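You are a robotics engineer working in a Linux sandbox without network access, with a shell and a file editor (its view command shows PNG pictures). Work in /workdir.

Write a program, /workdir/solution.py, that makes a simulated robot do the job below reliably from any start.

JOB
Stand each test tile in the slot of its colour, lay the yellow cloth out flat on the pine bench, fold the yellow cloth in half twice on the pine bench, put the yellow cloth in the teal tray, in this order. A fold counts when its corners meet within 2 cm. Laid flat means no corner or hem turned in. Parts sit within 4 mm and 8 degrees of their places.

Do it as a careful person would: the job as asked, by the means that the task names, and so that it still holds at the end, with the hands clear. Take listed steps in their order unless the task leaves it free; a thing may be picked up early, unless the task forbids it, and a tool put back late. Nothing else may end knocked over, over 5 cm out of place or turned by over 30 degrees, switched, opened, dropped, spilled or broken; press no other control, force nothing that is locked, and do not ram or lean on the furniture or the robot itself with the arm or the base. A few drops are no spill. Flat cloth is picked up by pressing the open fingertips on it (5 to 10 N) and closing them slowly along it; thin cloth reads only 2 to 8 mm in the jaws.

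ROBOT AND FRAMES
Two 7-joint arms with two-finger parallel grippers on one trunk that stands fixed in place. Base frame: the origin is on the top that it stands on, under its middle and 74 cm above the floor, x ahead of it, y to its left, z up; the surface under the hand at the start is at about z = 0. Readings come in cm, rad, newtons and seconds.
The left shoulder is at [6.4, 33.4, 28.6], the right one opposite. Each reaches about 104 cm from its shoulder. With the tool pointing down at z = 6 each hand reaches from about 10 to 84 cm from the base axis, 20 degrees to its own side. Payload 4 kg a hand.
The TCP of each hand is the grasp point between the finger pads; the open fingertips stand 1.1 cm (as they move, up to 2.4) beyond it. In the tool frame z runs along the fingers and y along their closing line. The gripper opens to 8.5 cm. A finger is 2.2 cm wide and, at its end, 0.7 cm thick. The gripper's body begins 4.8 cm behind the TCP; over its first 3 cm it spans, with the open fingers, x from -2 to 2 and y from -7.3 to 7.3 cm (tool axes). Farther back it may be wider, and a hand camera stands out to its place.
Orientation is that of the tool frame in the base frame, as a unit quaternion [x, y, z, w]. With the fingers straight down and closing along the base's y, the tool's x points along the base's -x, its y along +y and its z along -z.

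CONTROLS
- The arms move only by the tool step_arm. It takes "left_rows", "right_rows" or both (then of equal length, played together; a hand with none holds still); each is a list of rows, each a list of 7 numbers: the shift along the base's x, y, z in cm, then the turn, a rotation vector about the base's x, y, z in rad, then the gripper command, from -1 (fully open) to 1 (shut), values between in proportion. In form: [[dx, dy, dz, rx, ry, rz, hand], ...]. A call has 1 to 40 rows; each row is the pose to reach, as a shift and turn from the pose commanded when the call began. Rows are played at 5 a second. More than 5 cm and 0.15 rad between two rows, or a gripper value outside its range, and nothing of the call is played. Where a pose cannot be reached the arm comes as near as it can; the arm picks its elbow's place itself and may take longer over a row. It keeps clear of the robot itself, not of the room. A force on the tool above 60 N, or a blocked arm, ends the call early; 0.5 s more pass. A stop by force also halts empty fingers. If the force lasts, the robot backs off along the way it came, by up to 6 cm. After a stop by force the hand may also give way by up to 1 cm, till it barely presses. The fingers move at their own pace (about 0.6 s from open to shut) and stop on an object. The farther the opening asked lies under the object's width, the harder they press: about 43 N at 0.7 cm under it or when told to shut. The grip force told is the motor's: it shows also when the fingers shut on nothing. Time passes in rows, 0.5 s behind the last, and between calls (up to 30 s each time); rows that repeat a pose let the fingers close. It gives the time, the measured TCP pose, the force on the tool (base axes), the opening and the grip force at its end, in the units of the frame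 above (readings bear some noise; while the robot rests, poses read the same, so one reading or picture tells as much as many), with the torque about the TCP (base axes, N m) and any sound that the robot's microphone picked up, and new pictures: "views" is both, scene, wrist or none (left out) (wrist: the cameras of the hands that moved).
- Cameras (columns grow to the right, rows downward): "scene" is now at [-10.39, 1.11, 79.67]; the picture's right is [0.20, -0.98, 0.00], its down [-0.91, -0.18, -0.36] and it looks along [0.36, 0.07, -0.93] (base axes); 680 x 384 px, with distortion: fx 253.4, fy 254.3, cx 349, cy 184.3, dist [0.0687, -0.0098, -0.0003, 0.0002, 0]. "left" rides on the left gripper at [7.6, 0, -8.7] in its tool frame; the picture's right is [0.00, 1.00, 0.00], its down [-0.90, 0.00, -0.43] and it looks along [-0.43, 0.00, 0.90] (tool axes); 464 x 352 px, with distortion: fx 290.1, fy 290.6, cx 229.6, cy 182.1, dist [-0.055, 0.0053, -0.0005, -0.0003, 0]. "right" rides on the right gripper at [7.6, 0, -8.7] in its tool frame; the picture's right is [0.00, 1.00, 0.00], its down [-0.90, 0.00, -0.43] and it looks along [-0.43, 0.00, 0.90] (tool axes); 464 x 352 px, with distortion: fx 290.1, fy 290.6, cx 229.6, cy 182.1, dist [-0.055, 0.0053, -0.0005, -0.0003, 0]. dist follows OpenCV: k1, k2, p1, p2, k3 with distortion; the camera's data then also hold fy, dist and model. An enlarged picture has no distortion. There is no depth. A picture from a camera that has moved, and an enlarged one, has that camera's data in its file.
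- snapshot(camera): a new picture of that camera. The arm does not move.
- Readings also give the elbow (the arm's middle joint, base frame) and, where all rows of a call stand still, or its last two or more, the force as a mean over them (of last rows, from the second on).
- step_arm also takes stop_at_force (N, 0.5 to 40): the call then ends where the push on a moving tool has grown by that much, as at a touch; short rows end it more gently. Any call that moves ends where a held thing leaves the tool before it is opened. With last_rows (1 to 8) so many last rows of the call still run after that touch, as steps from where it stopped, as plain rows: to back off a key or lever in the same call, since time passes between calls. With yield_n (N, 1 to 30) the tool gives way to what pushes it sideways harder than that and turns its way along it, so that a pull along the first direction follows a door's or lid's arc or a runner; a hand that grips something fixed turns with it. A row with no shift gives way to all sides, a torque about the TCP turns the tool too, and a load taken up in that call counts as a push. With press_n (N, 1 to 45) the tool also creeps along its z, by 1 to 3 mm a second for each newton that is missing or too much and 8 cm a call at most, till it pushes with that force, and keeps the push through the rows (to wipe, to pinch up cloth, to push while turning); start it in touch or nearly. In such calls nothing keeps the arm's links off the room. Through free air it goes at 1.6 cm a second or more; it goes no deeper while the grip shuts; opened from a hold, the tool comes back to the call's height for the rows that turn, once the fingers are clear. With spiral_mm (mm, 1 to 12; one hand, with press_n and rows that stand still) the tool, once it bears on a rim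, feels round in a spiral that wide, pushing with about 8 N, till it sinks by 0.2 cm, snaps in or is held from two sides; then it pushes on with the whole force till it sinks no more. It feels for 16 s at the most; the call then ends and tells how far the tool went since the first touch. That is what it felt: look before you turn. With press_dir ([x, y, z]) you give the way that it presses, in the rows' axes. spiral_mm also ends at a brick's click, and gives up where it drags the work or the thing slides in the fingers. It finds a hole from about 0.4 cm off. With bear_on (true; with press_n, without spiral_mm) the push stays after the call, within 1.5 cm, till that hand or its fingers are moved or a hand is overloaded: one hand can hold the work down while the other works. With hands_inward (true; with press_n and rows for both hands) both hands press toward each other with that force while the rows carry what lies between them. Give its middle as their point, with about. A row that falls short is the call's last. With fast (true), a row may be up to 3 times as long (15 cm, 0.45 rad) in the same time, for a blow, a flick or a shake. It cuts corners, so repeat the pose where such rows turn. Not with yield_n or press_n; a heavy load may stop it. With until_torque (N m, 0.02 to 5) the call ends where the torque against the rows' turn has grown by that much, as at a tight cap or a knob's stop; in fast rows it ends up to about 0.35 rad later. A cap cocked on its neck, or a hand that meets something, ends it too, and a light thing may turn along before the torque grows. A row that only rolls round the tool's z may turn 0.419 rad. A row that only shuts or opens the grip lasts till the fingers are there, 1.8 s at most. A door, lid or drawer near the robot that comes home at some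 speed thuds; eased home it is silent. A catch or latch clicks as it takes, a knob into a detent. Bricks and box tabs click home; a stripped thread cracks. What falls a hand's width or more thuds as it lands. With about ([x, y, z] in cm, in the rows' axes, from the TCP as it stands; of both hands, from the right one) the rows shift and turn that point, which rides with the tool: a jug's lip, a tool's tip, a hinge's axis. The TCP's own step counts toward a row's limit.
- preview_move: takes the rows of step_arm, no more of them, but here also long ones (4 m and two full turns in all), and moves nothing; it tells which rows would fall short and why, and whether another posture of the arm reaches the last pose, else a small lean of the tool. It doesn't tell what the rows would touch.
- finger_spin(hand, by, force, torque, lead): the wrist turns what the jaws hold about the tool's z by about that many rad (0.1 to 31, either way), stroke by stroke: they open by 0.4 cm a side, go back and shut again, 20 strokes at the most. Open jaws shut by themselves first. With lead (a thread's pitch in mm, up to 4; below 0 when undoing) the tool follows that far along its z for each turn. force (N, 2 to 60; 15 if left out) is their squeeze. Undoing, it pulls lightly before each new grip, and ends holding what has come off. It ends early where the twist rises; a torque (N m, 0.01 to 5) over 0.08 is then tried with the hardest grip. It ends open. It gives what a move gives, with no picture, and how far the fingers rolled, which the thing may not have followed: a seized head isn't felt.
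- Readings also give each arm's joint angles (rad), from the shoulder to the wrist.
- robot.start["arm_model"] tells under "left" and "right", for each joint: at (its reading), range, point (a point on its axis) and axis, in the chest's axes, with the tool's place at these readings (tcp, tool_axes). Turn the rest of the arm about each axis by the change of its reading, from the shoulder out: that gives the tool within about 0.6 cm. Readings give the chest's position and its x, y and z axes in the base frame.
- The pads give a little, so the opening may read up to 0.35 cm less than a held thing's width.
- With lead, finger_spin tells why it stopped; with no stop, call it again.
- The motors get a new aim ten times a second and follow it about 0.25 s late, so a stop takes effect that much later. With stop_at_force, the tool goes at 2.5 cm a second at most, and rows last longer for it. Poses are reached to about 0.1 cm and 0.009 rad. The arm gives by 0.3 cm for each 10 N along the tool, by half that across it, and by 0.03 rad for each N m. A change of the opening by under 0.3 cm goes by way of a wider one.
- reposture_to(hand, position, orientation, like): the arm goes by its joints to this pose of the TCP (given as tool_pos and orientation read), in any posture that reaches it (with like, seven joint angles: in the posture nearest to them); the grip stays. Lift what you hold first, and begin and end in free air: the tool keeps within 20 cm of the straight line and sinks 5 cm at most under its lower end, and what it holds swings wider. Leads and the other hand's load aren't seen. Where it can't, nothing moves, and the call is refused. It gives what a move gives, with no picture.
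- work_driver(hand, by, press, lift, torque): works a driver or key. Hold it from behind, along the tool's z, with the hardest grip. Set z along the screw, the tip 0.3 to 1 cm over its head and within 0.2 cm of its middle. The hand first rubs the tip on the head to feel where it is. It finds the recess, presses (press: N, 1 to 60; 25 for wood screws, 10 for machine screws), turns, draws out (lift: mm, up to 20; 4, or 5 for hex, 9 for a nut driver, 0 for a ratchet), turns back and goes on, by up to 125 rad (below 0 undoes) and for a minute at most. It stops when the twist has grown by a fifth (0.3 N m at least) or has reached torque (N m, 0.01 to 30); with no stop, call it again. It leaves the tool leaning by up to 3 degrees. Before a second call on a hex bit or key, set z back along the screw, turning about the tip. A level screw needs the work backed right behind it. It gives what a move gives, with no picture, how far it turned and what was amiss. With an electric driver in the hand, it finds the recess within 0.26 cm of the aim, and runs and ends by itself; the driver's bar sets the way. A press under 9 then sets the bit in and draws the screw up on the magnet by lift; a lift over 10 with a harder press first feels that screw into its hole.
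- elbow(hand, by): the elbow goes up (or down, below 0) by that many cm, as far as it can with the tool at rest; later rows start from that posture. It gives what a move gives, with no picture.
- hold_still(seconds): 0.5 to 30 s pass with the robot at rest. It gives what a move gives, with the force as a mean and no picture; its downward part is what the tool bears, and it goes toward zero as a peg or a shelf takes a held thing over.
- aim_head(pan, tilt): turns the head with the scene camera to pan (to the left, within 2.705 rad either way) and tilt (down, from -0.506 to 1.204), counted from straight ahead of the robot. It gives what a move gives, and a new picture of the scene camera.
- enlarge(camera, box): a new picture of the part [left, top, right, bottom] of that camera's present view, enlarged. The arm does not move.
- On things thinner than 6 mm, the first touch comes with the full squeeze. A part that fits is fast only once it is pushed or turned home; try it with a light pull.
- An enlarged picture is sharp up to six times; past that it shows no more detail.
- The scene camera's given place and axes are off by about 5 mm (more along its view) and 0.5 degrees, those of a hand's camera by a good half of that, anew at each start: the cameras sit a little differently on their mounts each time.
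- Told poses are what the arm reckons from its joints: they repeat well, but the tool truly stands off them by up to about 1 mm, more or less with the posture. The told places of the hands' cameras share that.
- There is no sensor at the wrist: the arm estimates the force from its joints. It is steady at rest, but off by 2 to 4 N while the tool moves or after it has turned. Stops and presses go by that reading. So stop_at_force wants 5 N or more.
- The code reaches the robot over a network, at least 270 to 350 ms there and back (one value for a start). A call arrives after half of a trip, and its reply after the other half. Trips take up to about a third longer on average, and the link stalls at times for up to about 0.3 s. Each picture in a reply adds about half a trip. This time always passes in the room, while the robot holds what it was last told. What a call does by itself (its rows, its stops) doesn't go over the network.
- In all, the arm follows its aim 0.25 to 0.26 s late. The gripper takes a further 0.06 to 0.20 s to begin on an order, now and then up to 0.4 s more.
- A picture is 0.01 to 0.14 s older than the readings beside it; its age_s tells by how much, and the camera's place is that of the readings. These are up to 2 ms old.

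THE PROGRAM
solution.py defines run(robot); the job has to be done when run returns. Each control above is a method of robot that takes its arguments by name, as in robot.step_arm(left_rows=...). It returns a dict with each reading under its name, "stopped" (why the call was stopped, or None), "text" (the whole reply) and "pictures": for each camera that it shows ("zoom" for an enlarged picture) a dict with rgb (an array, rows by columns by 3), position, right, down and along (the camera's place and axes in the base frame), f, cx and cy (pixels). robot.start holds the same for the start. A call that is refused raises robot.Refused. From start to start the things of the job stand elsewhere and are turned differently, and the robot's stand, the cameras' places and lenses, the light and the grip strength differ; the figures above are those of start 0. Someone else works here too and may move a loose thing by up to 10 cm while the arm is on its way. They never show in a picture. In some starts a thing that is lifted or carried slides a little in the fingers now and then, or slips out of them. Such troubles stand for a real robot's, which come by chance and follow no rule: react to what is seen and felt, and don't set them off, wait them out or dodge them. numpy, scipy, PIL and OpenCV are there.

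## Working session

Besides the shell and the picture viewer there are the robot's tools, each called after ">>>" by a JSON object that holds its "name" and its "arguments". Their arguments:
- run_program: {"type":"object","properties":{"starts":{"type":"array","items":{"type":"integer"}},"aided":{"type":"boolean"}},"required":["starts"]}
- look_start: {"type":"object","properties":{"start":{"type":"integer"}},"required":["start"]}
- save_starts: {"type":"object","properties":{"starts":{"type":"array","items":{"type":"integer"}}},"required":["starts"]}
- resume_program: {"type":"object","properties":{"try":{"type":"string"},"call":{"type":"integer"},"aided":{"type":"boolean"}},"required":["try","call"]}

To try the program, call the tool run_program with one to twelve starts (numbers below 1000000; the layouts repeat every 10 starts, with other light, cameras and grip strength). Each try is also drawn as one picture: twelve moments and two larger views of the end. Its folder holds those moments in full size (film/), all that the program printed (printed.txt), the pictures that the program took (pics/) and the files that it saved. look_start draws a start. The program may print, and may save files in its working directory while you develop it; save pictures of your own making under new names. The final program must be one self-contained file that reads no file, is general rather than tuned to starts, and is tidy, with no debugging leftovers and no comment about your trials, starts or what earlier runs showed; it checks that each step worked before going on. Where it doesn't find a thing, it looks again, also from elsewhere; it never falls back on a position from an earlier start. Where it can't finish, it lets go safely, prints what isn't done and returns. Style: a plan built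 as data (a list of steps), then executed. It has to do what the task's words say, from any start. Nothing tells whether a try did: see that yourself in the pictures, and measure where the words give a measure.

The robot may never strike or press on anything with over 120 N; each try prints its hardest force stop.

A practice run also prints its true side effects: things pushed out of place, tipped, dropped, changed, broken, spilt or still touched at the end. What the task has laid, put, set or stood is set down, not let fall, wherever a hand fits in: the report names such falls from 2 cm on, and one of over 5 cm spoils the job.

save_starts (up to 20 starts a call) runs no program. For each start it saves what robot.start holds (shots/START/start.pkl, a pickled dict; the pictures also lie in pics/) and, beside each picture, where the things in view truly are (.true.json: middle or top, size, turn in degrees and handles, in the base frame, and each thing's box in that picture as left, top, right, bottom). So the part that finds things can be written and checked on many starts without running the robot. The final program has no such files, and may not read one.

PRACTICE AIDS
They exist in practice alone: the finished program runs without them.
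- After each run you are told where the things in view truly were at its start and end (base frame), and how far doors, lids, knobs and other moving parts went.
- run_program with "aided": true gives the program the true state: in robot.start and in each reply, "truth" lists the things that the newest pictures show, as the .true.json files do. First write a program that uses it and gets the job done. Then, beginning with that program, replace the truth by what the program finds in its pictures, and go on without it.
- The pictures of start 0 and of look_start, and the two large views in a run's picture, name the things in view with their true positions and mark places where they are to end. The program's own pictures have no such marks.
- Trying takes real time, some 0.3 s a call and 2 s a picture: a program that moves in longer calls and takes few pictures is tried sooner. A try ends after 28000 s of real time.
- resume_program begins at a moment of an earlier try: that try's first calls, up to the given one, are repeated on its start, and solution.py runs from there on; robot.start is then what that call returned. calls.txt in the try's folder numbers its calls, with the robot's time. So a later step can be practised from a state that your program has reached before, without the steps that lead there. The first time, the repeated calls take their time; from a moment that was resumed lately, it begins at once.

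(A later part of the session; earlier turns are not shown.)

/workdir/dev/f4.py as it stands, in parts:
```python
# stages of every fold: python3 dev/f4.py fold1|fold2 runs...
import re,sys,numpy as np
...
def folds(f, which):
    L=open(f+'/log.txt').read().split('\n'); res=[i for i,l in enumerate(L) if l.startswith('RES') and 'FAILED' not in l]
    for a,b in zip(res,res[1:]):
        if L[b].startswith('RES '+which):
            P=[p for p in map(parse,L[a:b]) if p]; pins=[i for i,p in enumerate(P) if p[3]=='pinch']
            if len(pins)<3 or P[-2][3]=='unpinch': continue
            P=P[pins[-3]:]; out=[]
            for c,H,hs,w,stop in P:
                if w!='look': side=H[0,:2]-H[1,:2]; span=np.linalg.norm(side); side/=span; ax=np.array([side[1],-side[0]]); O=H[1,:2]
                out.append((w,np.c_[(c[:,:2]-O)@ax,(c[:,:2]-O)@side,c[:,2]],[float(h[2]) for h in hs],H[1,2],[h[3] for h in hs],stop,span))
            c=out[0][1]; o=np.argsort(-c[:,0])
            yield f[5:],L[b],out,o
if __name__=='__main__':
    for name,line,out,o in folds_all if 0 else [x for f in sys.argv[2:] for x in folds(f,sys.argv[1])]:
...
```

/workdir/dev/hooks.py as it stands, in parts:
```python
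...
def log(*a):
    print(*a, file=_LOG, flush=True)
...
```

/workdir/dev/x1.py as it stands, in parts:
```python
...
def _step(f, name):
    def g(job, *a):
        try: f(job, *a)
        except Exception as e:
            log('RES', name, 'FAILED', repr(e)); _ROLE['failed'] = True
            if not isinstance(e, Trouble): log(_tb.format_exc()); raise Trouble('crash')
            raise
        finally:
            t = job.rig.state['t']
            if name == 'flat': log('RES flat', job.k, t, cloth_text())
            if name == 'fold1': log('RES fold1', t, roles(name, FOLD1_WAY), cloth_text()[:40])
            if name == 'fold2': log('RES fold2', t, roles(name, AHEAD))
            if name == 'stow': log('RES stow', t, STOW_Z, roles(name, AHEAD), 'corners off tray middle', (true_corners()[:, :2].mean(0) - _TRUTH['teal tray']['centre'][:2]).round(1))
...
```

View /workdir/runs/037_start4/shots.png

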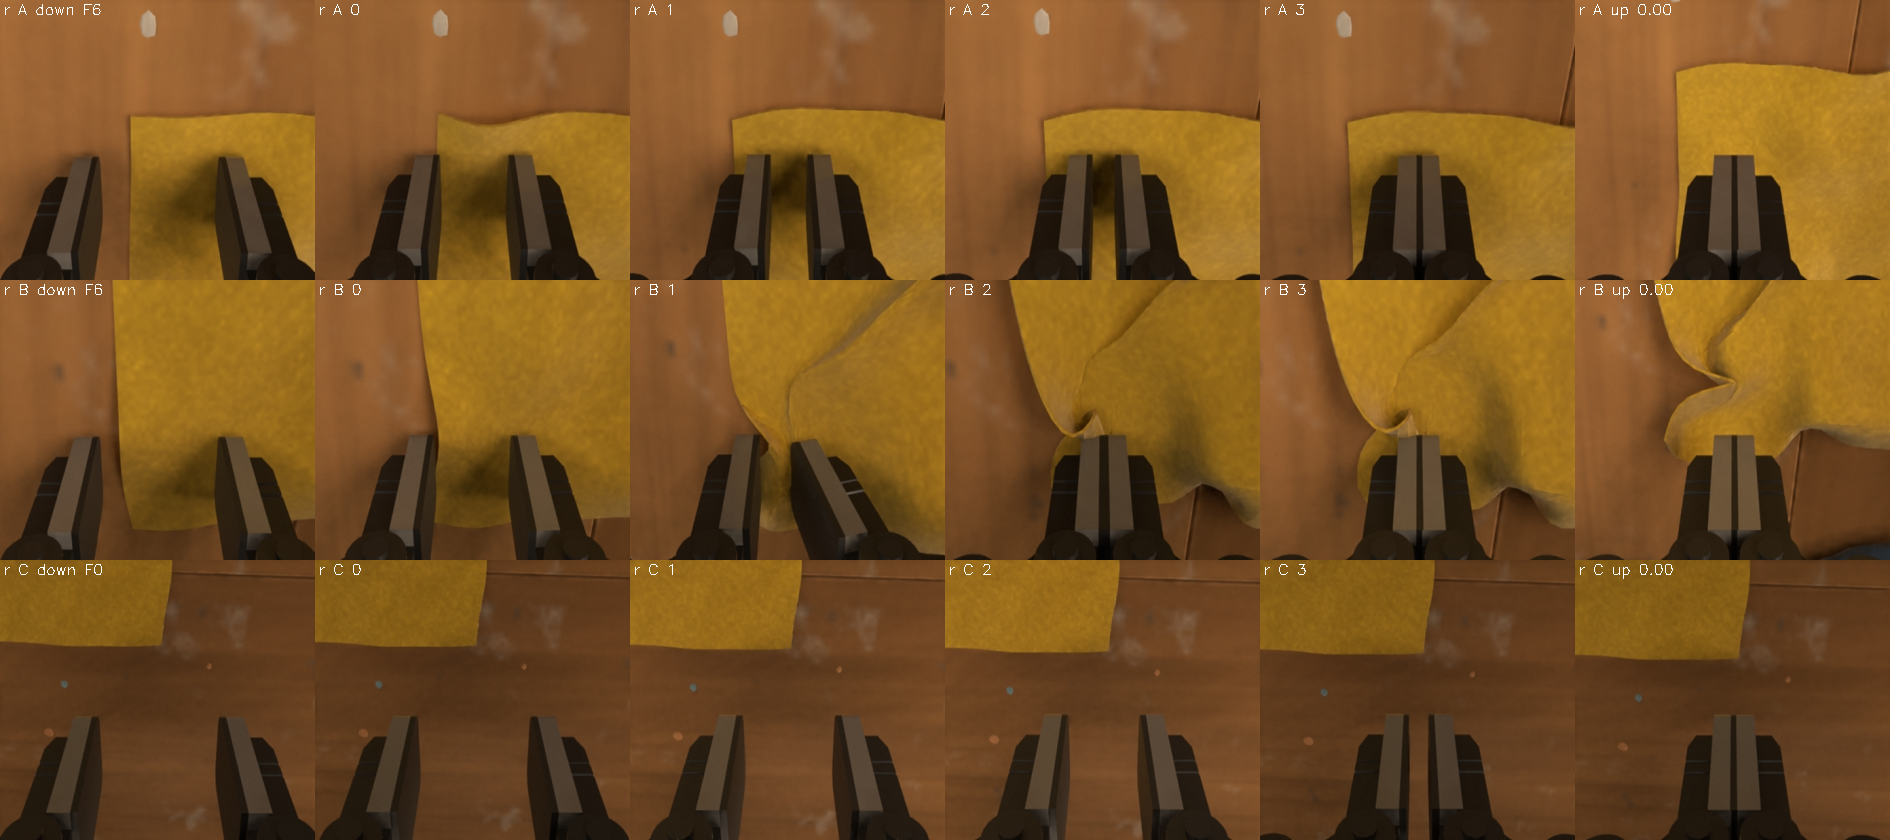

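```bash
cd /workdir; python3 - <<'E'
exec(open('dev/f4.py').read().split("if __name__")[0])
import glob
for f in sorted(glob.glob('runs/032_start*')):
    L=open(f+'/log.txt').read().split('\n')
    f1=[i for i,l in enumerate(L) if l.startswith('RES fold1')]
    if not f1: continue
    pin=[p for p in map(parse,L[:f1[0]]) if p and p[3]=='pinch'][-3]; c,P=pin[:2]; side=P[0,:2]-P[1,:2]; inner=(c[:,:2]-P[1,:2])@[side[1],-side[0]]>0
    end=[i for i,l in enumerate(L) if l.startswith('RES') and i>f1[0]][0]
    Ps=[p for p in map(parse,L[f1[0]:end]) if p and p[3]!='look']; o=None; print('##',f[5:],L[end][4:30]); k=0
    for c,H,hs,w,stop in Ps:
        side=H[0,:2]-H[1,:2]; side/=np.linalg.norm(side); ax=np.array([side[1],-side[0]]); loc=np.c_[(c[:,:2]-H[1,:2])@ax,(c[:,:2]-H[1,:2])@side,c[:,2]]
        if o is None: bottom=loc[:,0]>0; o=[int(np.flatnonzero((bottom==b)&(inner==i))[0]) for b,i in ((1,0),(1,1),(0,1),(0,0))]
        if w=='pinch': k+=1
        if w=='unpinch' or w=='release' or (w=='pinch' and k%3==2): continue
        print('  ',w[:4],'/'.join(h[2] for h in hs),'z%.1f'%H[1,2],str(loc[o].round(1).tolist()).replace(' ',''))
E
```

```text
## 032_start0 cloth: Askew('the fingers 
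   pinc 4.99/4.97 z0.3 [[14.0,-2.1,0.1],[13.4,-1.0,0.1],[-13.5,-1.5,0.2],[-13.3,-1.8,0.3]]
   pinc 0.24/0.19 z2.0 [[11.4,-2.7,0.1],[12.2,-1.0,0.1],[-12.1,-1.5,0.1],[-11.7,-1.6,0.2]]
   pinc 5.04/5.04 z0.3 [[13.0,-2.3,0.1],[13.8,-0.9,0.1],[-13.3,-2.1,0.1],[-13.1,-1.9,0.2]]
   pinc 0.19/0.24 z2.0 [[11.9,-1.6,0.1],[12.3,-0.5,0.1],[-11.5,-2.2,0.1],[-11.4,-1.8,0.2]]
   pinc 5.04/4.97 z0.3 [[13.7,-2.1,0.1],[13.8,-0.9,0.1],[-13.2,-1.6,0.1],[-13.5,-1.0,0.1]]
   pinc 0.19/0.24 z2.1 [[11.6,-2.5,0.1],[11.9,-1.5,0.1],[-11.2,-2.1,0.1],[-11.4,-1.6,0.2]]
   pinc 4.99/4.97 z0.3 [[13.2,-2.3,0.1],[12.3,-1.9,0.1],[-12.6,-2.3,0.1],[-13.1,-1.7,0.1]]
   pinc 0.36/0.24 z2.2 [[11.9,-2.4,0.1],[11.1,-2.0,0.1],[-10.9,-2.6,0.1],[-11.3,-1.9,0.2]]
   pinc 5.04/4.99 z0.3 [[13.0,-2.5,0.1],[11.1,-2.1,0.1],[-12.2,-2.3,0.1],[-13.0,-1.5,0.1]]
   pinc 0.24/0.19 z2.0 [[11.7,-2.8,0.1],[9.5,-2.6,0.1],[-10.2,-2.6,0.1],[-11.2,-1.9,0.2]]
## 032_start1 cloth: Askew('the fingers 
   pinc 4.97/5.04 z0.3 [[13.5,-1.8,0.5],[13.7,-1.0,0.1],[-13.8,-1.5,0.1],[-13.7,-2.2,0.2]]
   pinc 0.14/0.25 z1.9 [[11.3,-1.5,0.4],[11.6,-1.0,0.1],[-11.6,-2.2,0.2],[-11.4,-2.2,0.2]]
   pinc 5.00/5.04 z0.2 [[13.5,-1.4,0.4],[13.7,-0.9,0.1],[-13.5,-1.5,0.2],[-13.3,-1.6,0.2]]
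   pinc 0.22/0.22 z1.9 [[11.7,-2.4,0.4],[11.9,-1.8,0.1],[-12.1,-2.0,0.2],[-11.8,-2.1,0.2]]
   pinc 5.00/5.00 z0.4 [[13.4,-1.8,0.2],[13.8,-1.0,0.1],[-13.7,-1.6,0.2],[-13.0,-1.9,0.2]]
   pinc 0.36/0.22 z1.8 [[11.5,-2.2,0.4],[11.8,-1.7,0.1],[-12.6,-1.3,0.2],[-11.9,-1.7,0.2]]
   pinc 5.00/5.04 z0.3 [[13.5,-1.8,0.3],[13.6,-1.2,0.1],[-13.9,-1.7,0.2],[-13.2,-2.0,0.2]]
   pinc 0.22/0.22 z1.9 [[11.7,-2.3,0.5],[11.9,-2.0,0.1],[-12.6,-1.9,0.2],[-11.8,-2.3,0.2]]
   pinc 5.04/5.04 z0.3 [[13.3,-2.1,0.4],[13.6,-1.5,0.1],[-13.7,-2.0,0.2],[-13.2,-2.1,0.2]]
   pinc 0.25/0.22 z1.8 [[11.6,-2.5,0.5],[11.9,-2.0,0.1],[-12.4,-2.1,0.2],[-11.8,-2.3,0.2]]
## 032_start10 cloth: Askew('the fingers 
   pinc 5.00/5.04 z0.3 [[13.7,-1.7,0.1],[13.9,-1.1,0.1],[-13.4,-1.5,0.1],[-13.9,-2.2,0.1]]
   pinc 0.28/0.24 z1.8 [[11.6,-1.1,0.1],[11.9,-1.0,0.1],[-11.5,-1.7,0.1],[-11.9,-2.3,0.1]]
   pinc 5.00/5.00 z0.3 [[13.7,-1.4,0.2],[13.7,-1.4,0.1],[-12.4,-1.4,0.1],[-13.6,-1.2,0.1]]
   pinc 0.20/0.20 z1.7 [[11.9,-1.9,0.2],[12.8,-1.6,0.1],[-11.7,-0.9,0.1],[-12.0,-1.3,0.2]]
   pinc 5.00/5.00 z0.2 [[13.3,-1.4,0.2],[14.3,-1.0,0.1],[-12.5,-1.5,0.1],[-14.1,-1.3,0.1]]
   pinc 0.24/0.20 z2.4 [[11.7,-1.4,0.1],[14.1,-0.2,0.1],[-10.8,-2.5,0.1],[-11.7,-2.7,0.1]]
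   pinc 5.00/4.96 z0.3 [[13.2,-1.3,0.2],[14.2,-0.8,0.1],[-12.7,-1.5,0.1],[-14.1,-1.4,0.2]]
   pinc 0.24/0.24 z2.3 [[11.6,-1.8,0.1],[13.4,-1.2,0.1],[-11.9,-1.8,0.1],[-11.7,-2.6,0.1]]
   pinc 4.96/5.04 z0.3 [[13.3,-1.1,0.2],[14.0,-1.1,0.1],[-12.8,-1.3,0.1],[-13.7,-1.8,0.2]]
   pinc 0.20/0.20 z1.7 [[11.8,-2.1,0.2],[12.8,-2.1,0.1],[-11.0,-2.1,0.1],[-11.8,-2.6,0.2]]
## 032_start11 fold2 3.0 9 spread 2.1 [[-
   pinc 5.04/5.04 z0.3 [[14.0,-2.2,0.2],[14.2,-1.5,0.1],[-13.0,-2.6,0.1],[-12.9,-3.0,0.2]]
   pinc 0.25/0.58 z2.0 [[11.6,-2.7,0.3],[11.8,-2.5,0.1],[-11.5,-2.3,0.1],[-11.4,-2.6,0.2]]
   carr 0.25/0.36 z14.8 [[0.7,-2.1,2.6],[0.2,-1.4,2.4],[-1.0,-1.4,2.6],[-1.6,-2.7,3.8]]
   carr 0.25/0.43 z1.1 [[-10.7,-1.1,0.1],[-11.5,0.1,0.2],[-12.0,-0.2,0.2],[-11.4,-2.0,0.4]]
## 032_start2 fold2 3.0 9 spread 2.3 [[-
   pinc 5.02/5.05 z0.3 [[12.7,-2.8,0.2],[13.5,-2.5,0.1],[-13.9,-2.3,0.1],[-13.6,-2.7,0.4]]
   pinc 0.23/0.46 z1.8 [[10.9,-2.9,0.3],[11.7,-2.7,0.1],[-11.8,-2.4,0.1],[-11.4,-2.6,0.4]]
   carr 0.19/0.46 z14.9 [[0.1,-2.6,3.7],[-0.3,-2.2,2.4],[-1.2,-1.8,2.4],[-1.5,-2.5,3.3]]
   carr 0.23/0.49 z1.0 [[-10.0,-3.3,0.1],[-11.8,-2.3,0.1],[-12.2,-2.6,0.1],[-11.7,-2.9,0.6]]
## 032_start3 fold2 2.4 9 spread 2.7 [[-
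   pinc 4.95/5.02 z0.2 [[13.4,-2.1,0.5],[13.8,-1.5,0.1],[-13.8,-1.5,0.1],[-13.8,-1.9,0.1]]
   pinc 0.20/0.23 z2.0 [[11.4,-2.1,0.3],[11.9,-1.7,0.1],[-11.6,-2.0,0.1],[-11.4,-2.2,0.1]]
   pinc 5.02/4.95 z0.3 [[13.2,-2.3,0.6],[13.5,-2.0,0.1],[-13.6,-1.9,0.1],[-13.5,-2.0,0.1]]
   pinc 0.23/0.20 z1.9 [[11.6,-2.1,0.4],[11.9,-1.9,0.1],[-12.2,-1.8,0.1],[-11.8,-2.0,0.1]]
   pinc 5.02/5.02 z0.3 [[12.8,-2.1,0.6],[12.9,-2.3,0.1],[-13.4,-2.0,0.1],[-13.0,-2.1,0.1]]
   pinc 0.26/0.20 z2.0 [[11.4,-2.2,0.3],[11.4,-2.2,0.1],[-12.5,-1.7,0.1],[-11.6,-2.1,0.1]]
   pinc 4.95/5.02 z0.3 [[11.9,-2.2,1.0],[11.8,-2.5,0.1],[-13.2,-2.1,0.1],[-12.3,-2.3,0.1]]
   pinc 0.26/0.33 z2.1 [[10.1,-2.4,0.6],[9.4,-2.6,0.1],[-10.5,-2.9,0.1],[-9.3,-3.0,0.1]]
   carr 0.26/0.33 z14.8 [[0.4,-1.0,3.0],[-1.2,-1.3,4.5],[-2.4,-2.1,3.2],[-1.7,-2.5,5.4]]
   carr 0.26/0.40 z1.2 [[-10.2,-1.1,0.1],[-9.6,-1.1,0.2],[-12.1,-2.0,0.1],[-9.8,-3.3,0.1]]
## 032_start4 fold2 2.4 13 spread 5.3 [[
   pinc 5.04/5.08 z0.3 [[13.0,-1.7,0.1],[10.7,1.7,0.8],[-13.8,-1.2,0.1],[-13.1,-1.9,1.2]]
   pinc 0.24/0.20 z1.8 [[11.2,-1.5,0.1],[9.0,1.5,0.8],[-12.7,-1.1,0.1],[-11.8,-1.8,1.2]]
   pinc 5.00/5.04 z0.2 [[12.8,-1.7,0.1],[10.8,1.3,0.9],[-13.8,-1.4,0.1],[-13.0,-1.7,1.2]]
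   pinc 0.24/0.40 z2.0 [[10.8,-2.4,0.1],[8.6,0.8,0.7],[-9.7,-4.4,0.1],[-8.9,-4.2,1.2]]
   carr 0.24/0.40 z14.8 [[-0.4,-1.8,3.6],[0.5,1.0,5.0],[-1.4,-2.4,2.8],[-3.5,-2.5,4.9]]
   carr 0.24/0.44 z1.3 [[-10.3,-2.4,0.1],[-8.2,1.2,0.3],[-11.5,-3.0,0.1],[-10.1,-3.5,1.3]]
## 032_start5 fold2 3.0 9 spread 5.7 [[-
   pinc 5.05/5.05 z0.2 [[13.1,-2.9,0.7],[14.2,-0.6,0.3],[-13.4,-1.4,0.1],[-13.4,-2.5,0.4]]
   pinc 0.23/0.17 z2.0 [[11.4,-1.7,0.8],[13.4,1.8,0.4],[-12.5,-0.3,0.1],[-11.3,-2.7,0.1]]
   pinc 4.99/4.99 z0.4 [[12.2,-2.9,0.8],[13.8,-0.1,0.4],[-13.9,0.0,0.1],[-13.2,-2.2,0.1]]
   pinc 0.20/0.35 z1.9 [[9.0,-3.9,0.6],[11.5,-1.0,0.5],[-11.6,-0.3,0.1],[-11.5,-2.3,0.1]]
   carr 0.20/0.35 z14.8 [[2.3,-3.1,5.2],[-0.1,-0.7,2.6],[-1.2,0.1,2.7],[-2.1,-3.0,3.8]]
   carr 0.20/0.35 z1.0 [[-8.5,-4.1,0.1],[-11.9,0.2,0.1],[-12.1,0.4,0.1],[-11.7,-2.6,0.1]]
## 032_start6 fold2 2.4 9 spread 1.3 [[-
   pinc 5.04/4.97 z0.2 [[13.1,-2.4,0.5],[14.1,-2.0,0.1],[-13.4,-1.3,0.1],[-13.9,-2.2,0.1]]
   pinc 0.24/0.19 z2.0 [[11.7,-1.3,0.6],[12.7,-1.1,0.2],[-12.4,-0.9,0.2],[-11.9,-1.9,0.1]]
   pinc 4.99/5.04 z0.3 [[12.9,-2.0,0.5],[14.1,-1.8,0.2],[-13.8,-1.3,0.1],[-13.5,-2.1,0.1]]
   pinc 0.19/0.19 z1.8 [[9.6,-2.0,0.4],[12.2,-1.7,0.3],[-12.2,-1.3,0.2],[-11.8,-1.9,0.2]]
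   pinc 5.04/5.04 z0.3 [[13.4,-1.7,0.3],[13.9,-2.0,0.3],[-13.6,-1.5,0.1],[-13.1,-2.2,0.1]]
   pinc 0.19/0.24 z1.9 [[11.3,-1.9,0.4],[11.8,-2.2,0.2],[-12.2,-1.0,0.1],[-11.9,-1.5,0.1]]
   pinc 4.99/5.04 z0.3 [[12.9,-1.6,0.3],[13.3,-2.0,0.1],[-13.5,-1.6,0.1],[-13.2,-2.2,0.1]]
   pinc 0.19/0.24 z2.0 [[11.3,-1.9,0.4],[11.8,-2.3,0.2],[-11.9,-1.3,0.1],[-11.7,-1.8,0.2]]
   pinc 5.04/4.99 z0.3 [[13.4,-1.6,0.3],[13.7,-2.0,0.3],[-13.6,-1.9,0.1],[-13.4,-2.3,0.1]]
   pinc 0.24/0.36 z1.9 [[11.3,-1.6,0.3],[11.7,-2.1,0.3],[-11.9,-1.7,0.1],[-11.6,-2.2,0.2]]
   carr 0.24/0.36 z14.9 [[-0.4,-1.5,3.0],[-0.9,-2.1,2.6],[-2.0,-1.6,2.8],[-2.5,-2.4,3.7]]
   carr 0.29/0.41 z1.1 [[-10.8,-2.2,0.1],[-11.9,-2.1,0.1],[-12.1,-2.0,0.4],[-11.9,-2.4,0.4]]
## 032_start7 fold2 2.4 13 spread 1.9 [[
   pinc 4.92/5.00 z0.3 [[13.8,-2.0,0.1],[13.3,-1.3,0.1],[-13.8,-1.3,0.7],[-13.5,-1.7,0.7]]
   pinc 0.24/0.28 z1.9 [[11.6,-2.1,0.2],[11.5,-1.6,0.2],[-11.8,-1.5,0.7],[-11.3,-1.6,0.7]]
   carr 0.24/0.28 z14.8 [[0.8,-1.9,2.8],[0.4,-0.3,2.0],[-2.7,-1.6,2.7],[-2.7,-2.2,3.5]]
   carr 0.24/0.44 z1.0 [[-11.0,-1.6,0.1],[-12.6,-0.4,0.1],[-12.6,-1.2,0.9],[-11.6,-1.7,0.7]]
## 032_start8 fold2 3.0 9 spread 2.1 [[1
   pinc 5.00/4.96 z0.3 [[14.0,-2.7,0.4],[13.7,-2.1,0.1],[-14.0,-2.0,0.1],[-13.7,-2.7,0.3]]
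   pinc 0.28/0.28 z2.0 [[12.0,-3.0,0.5],[11.9,-2.6,0.1],[-11.7,-3.3,0.1],[-11.3,-3.2,0.3]]
   carr 0.28/0.28 z14.8 [[1.1,-2.7,3.0],[0.3,-2.2,2.8],[0.0,-1.8,2.2],[-3.4,-3.3,4.9]]
   carr 0.32/0.40 z1.0 [[-10.5,-3.2,0.1],[-11.8,-2.0,0.3],[-12.4,-2.5,0.4],[-11.4,-2.8,0.5]]
## 032_start9 fold2 2.4 9 spread 2.4 [[0
   pinc 5.04/4.96 z0.3 [[13.8,-0.6,0.1],[13.4,0.1,0.1],[-13.4,-0.8,0.1],[-13.7,-1.6,0.9]]
   pinc 0.21/0.40 z1.8 [[11.5,-0.2,0.1],[11.2,0.7,0.1],[-11.7,-0.2,0.1],[-11.9,-0.9,0.8]]
   carr 0.21/0.36 z14.8 [[1.7,-0.7,2.8],[0.6,0.7,3.2],[0.7,1.0,3.0],[-2.2,-0.5,3.6]]
   carr 0.21/0.40 z1.1 [[-10.9,-0.3,0.1],[-10.6,1.3,0.2],[-11.9,0.8,0.1],[-12.0,-0.4,0.7]]
```

```bash
cd /workdir; ls; wc -l src/*.py dev/*.py
```

```text
__pycache__
dev
pics
runs
shots
solution.py
src
start0
tmp
   310 src/10_motion.py
   164 src/20_vision.py
   115 src/30_shape.py
   164 src/40_parts.py
   112 src/50_job.py
   116 src/55_tiles.py
   315 src/60_cloth.py
   126 src/65_fold.py
    39 src/70_plan.py
    50 dev/base.py
    16 dev/col.py
    26 dev/collect.py
    15 dev/draw.py
    16 dev/e1.py
     8 dev/e10.py
     8 dev/e11.py
    19 dev/e2.py
    23 dev/e3.py
    21 dev/e4.py
    22 dev/e5.py
    17 dev/e6.py
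    21 dev/e7.py
    37 dev/e8.py
    13 dev/e9.py
     4 dev/ed.py
    14 dev/f2.py
    18 dev/f3.py
    27 dev/f4.py
    61 dev/hooks.py
     6 dev/ids.py
     4 dev/ids_gen.py
   169 dev/lib.py
    24 dev/looks.py
    71 dev/mock.py
    14 dev/mont.py
    32 dev/rounds.py
    15 dev/seq.py
    11 dev/t1.py
    24 dev/t10.py
    14 dev/t11.py
    29 dev/t2.py
    22 dev/t3.py
    24 dev/t4.py
    22 dev/t5.py
    19 dev/t6.py
    29 dev/t7.py
    11 dev/t8.py
    27 dev/t9.py
    20 dev/vis.py
    49 dev/x1.py
    25 dev/x2.py
    48 dev/xlib.py
  2606 total
```

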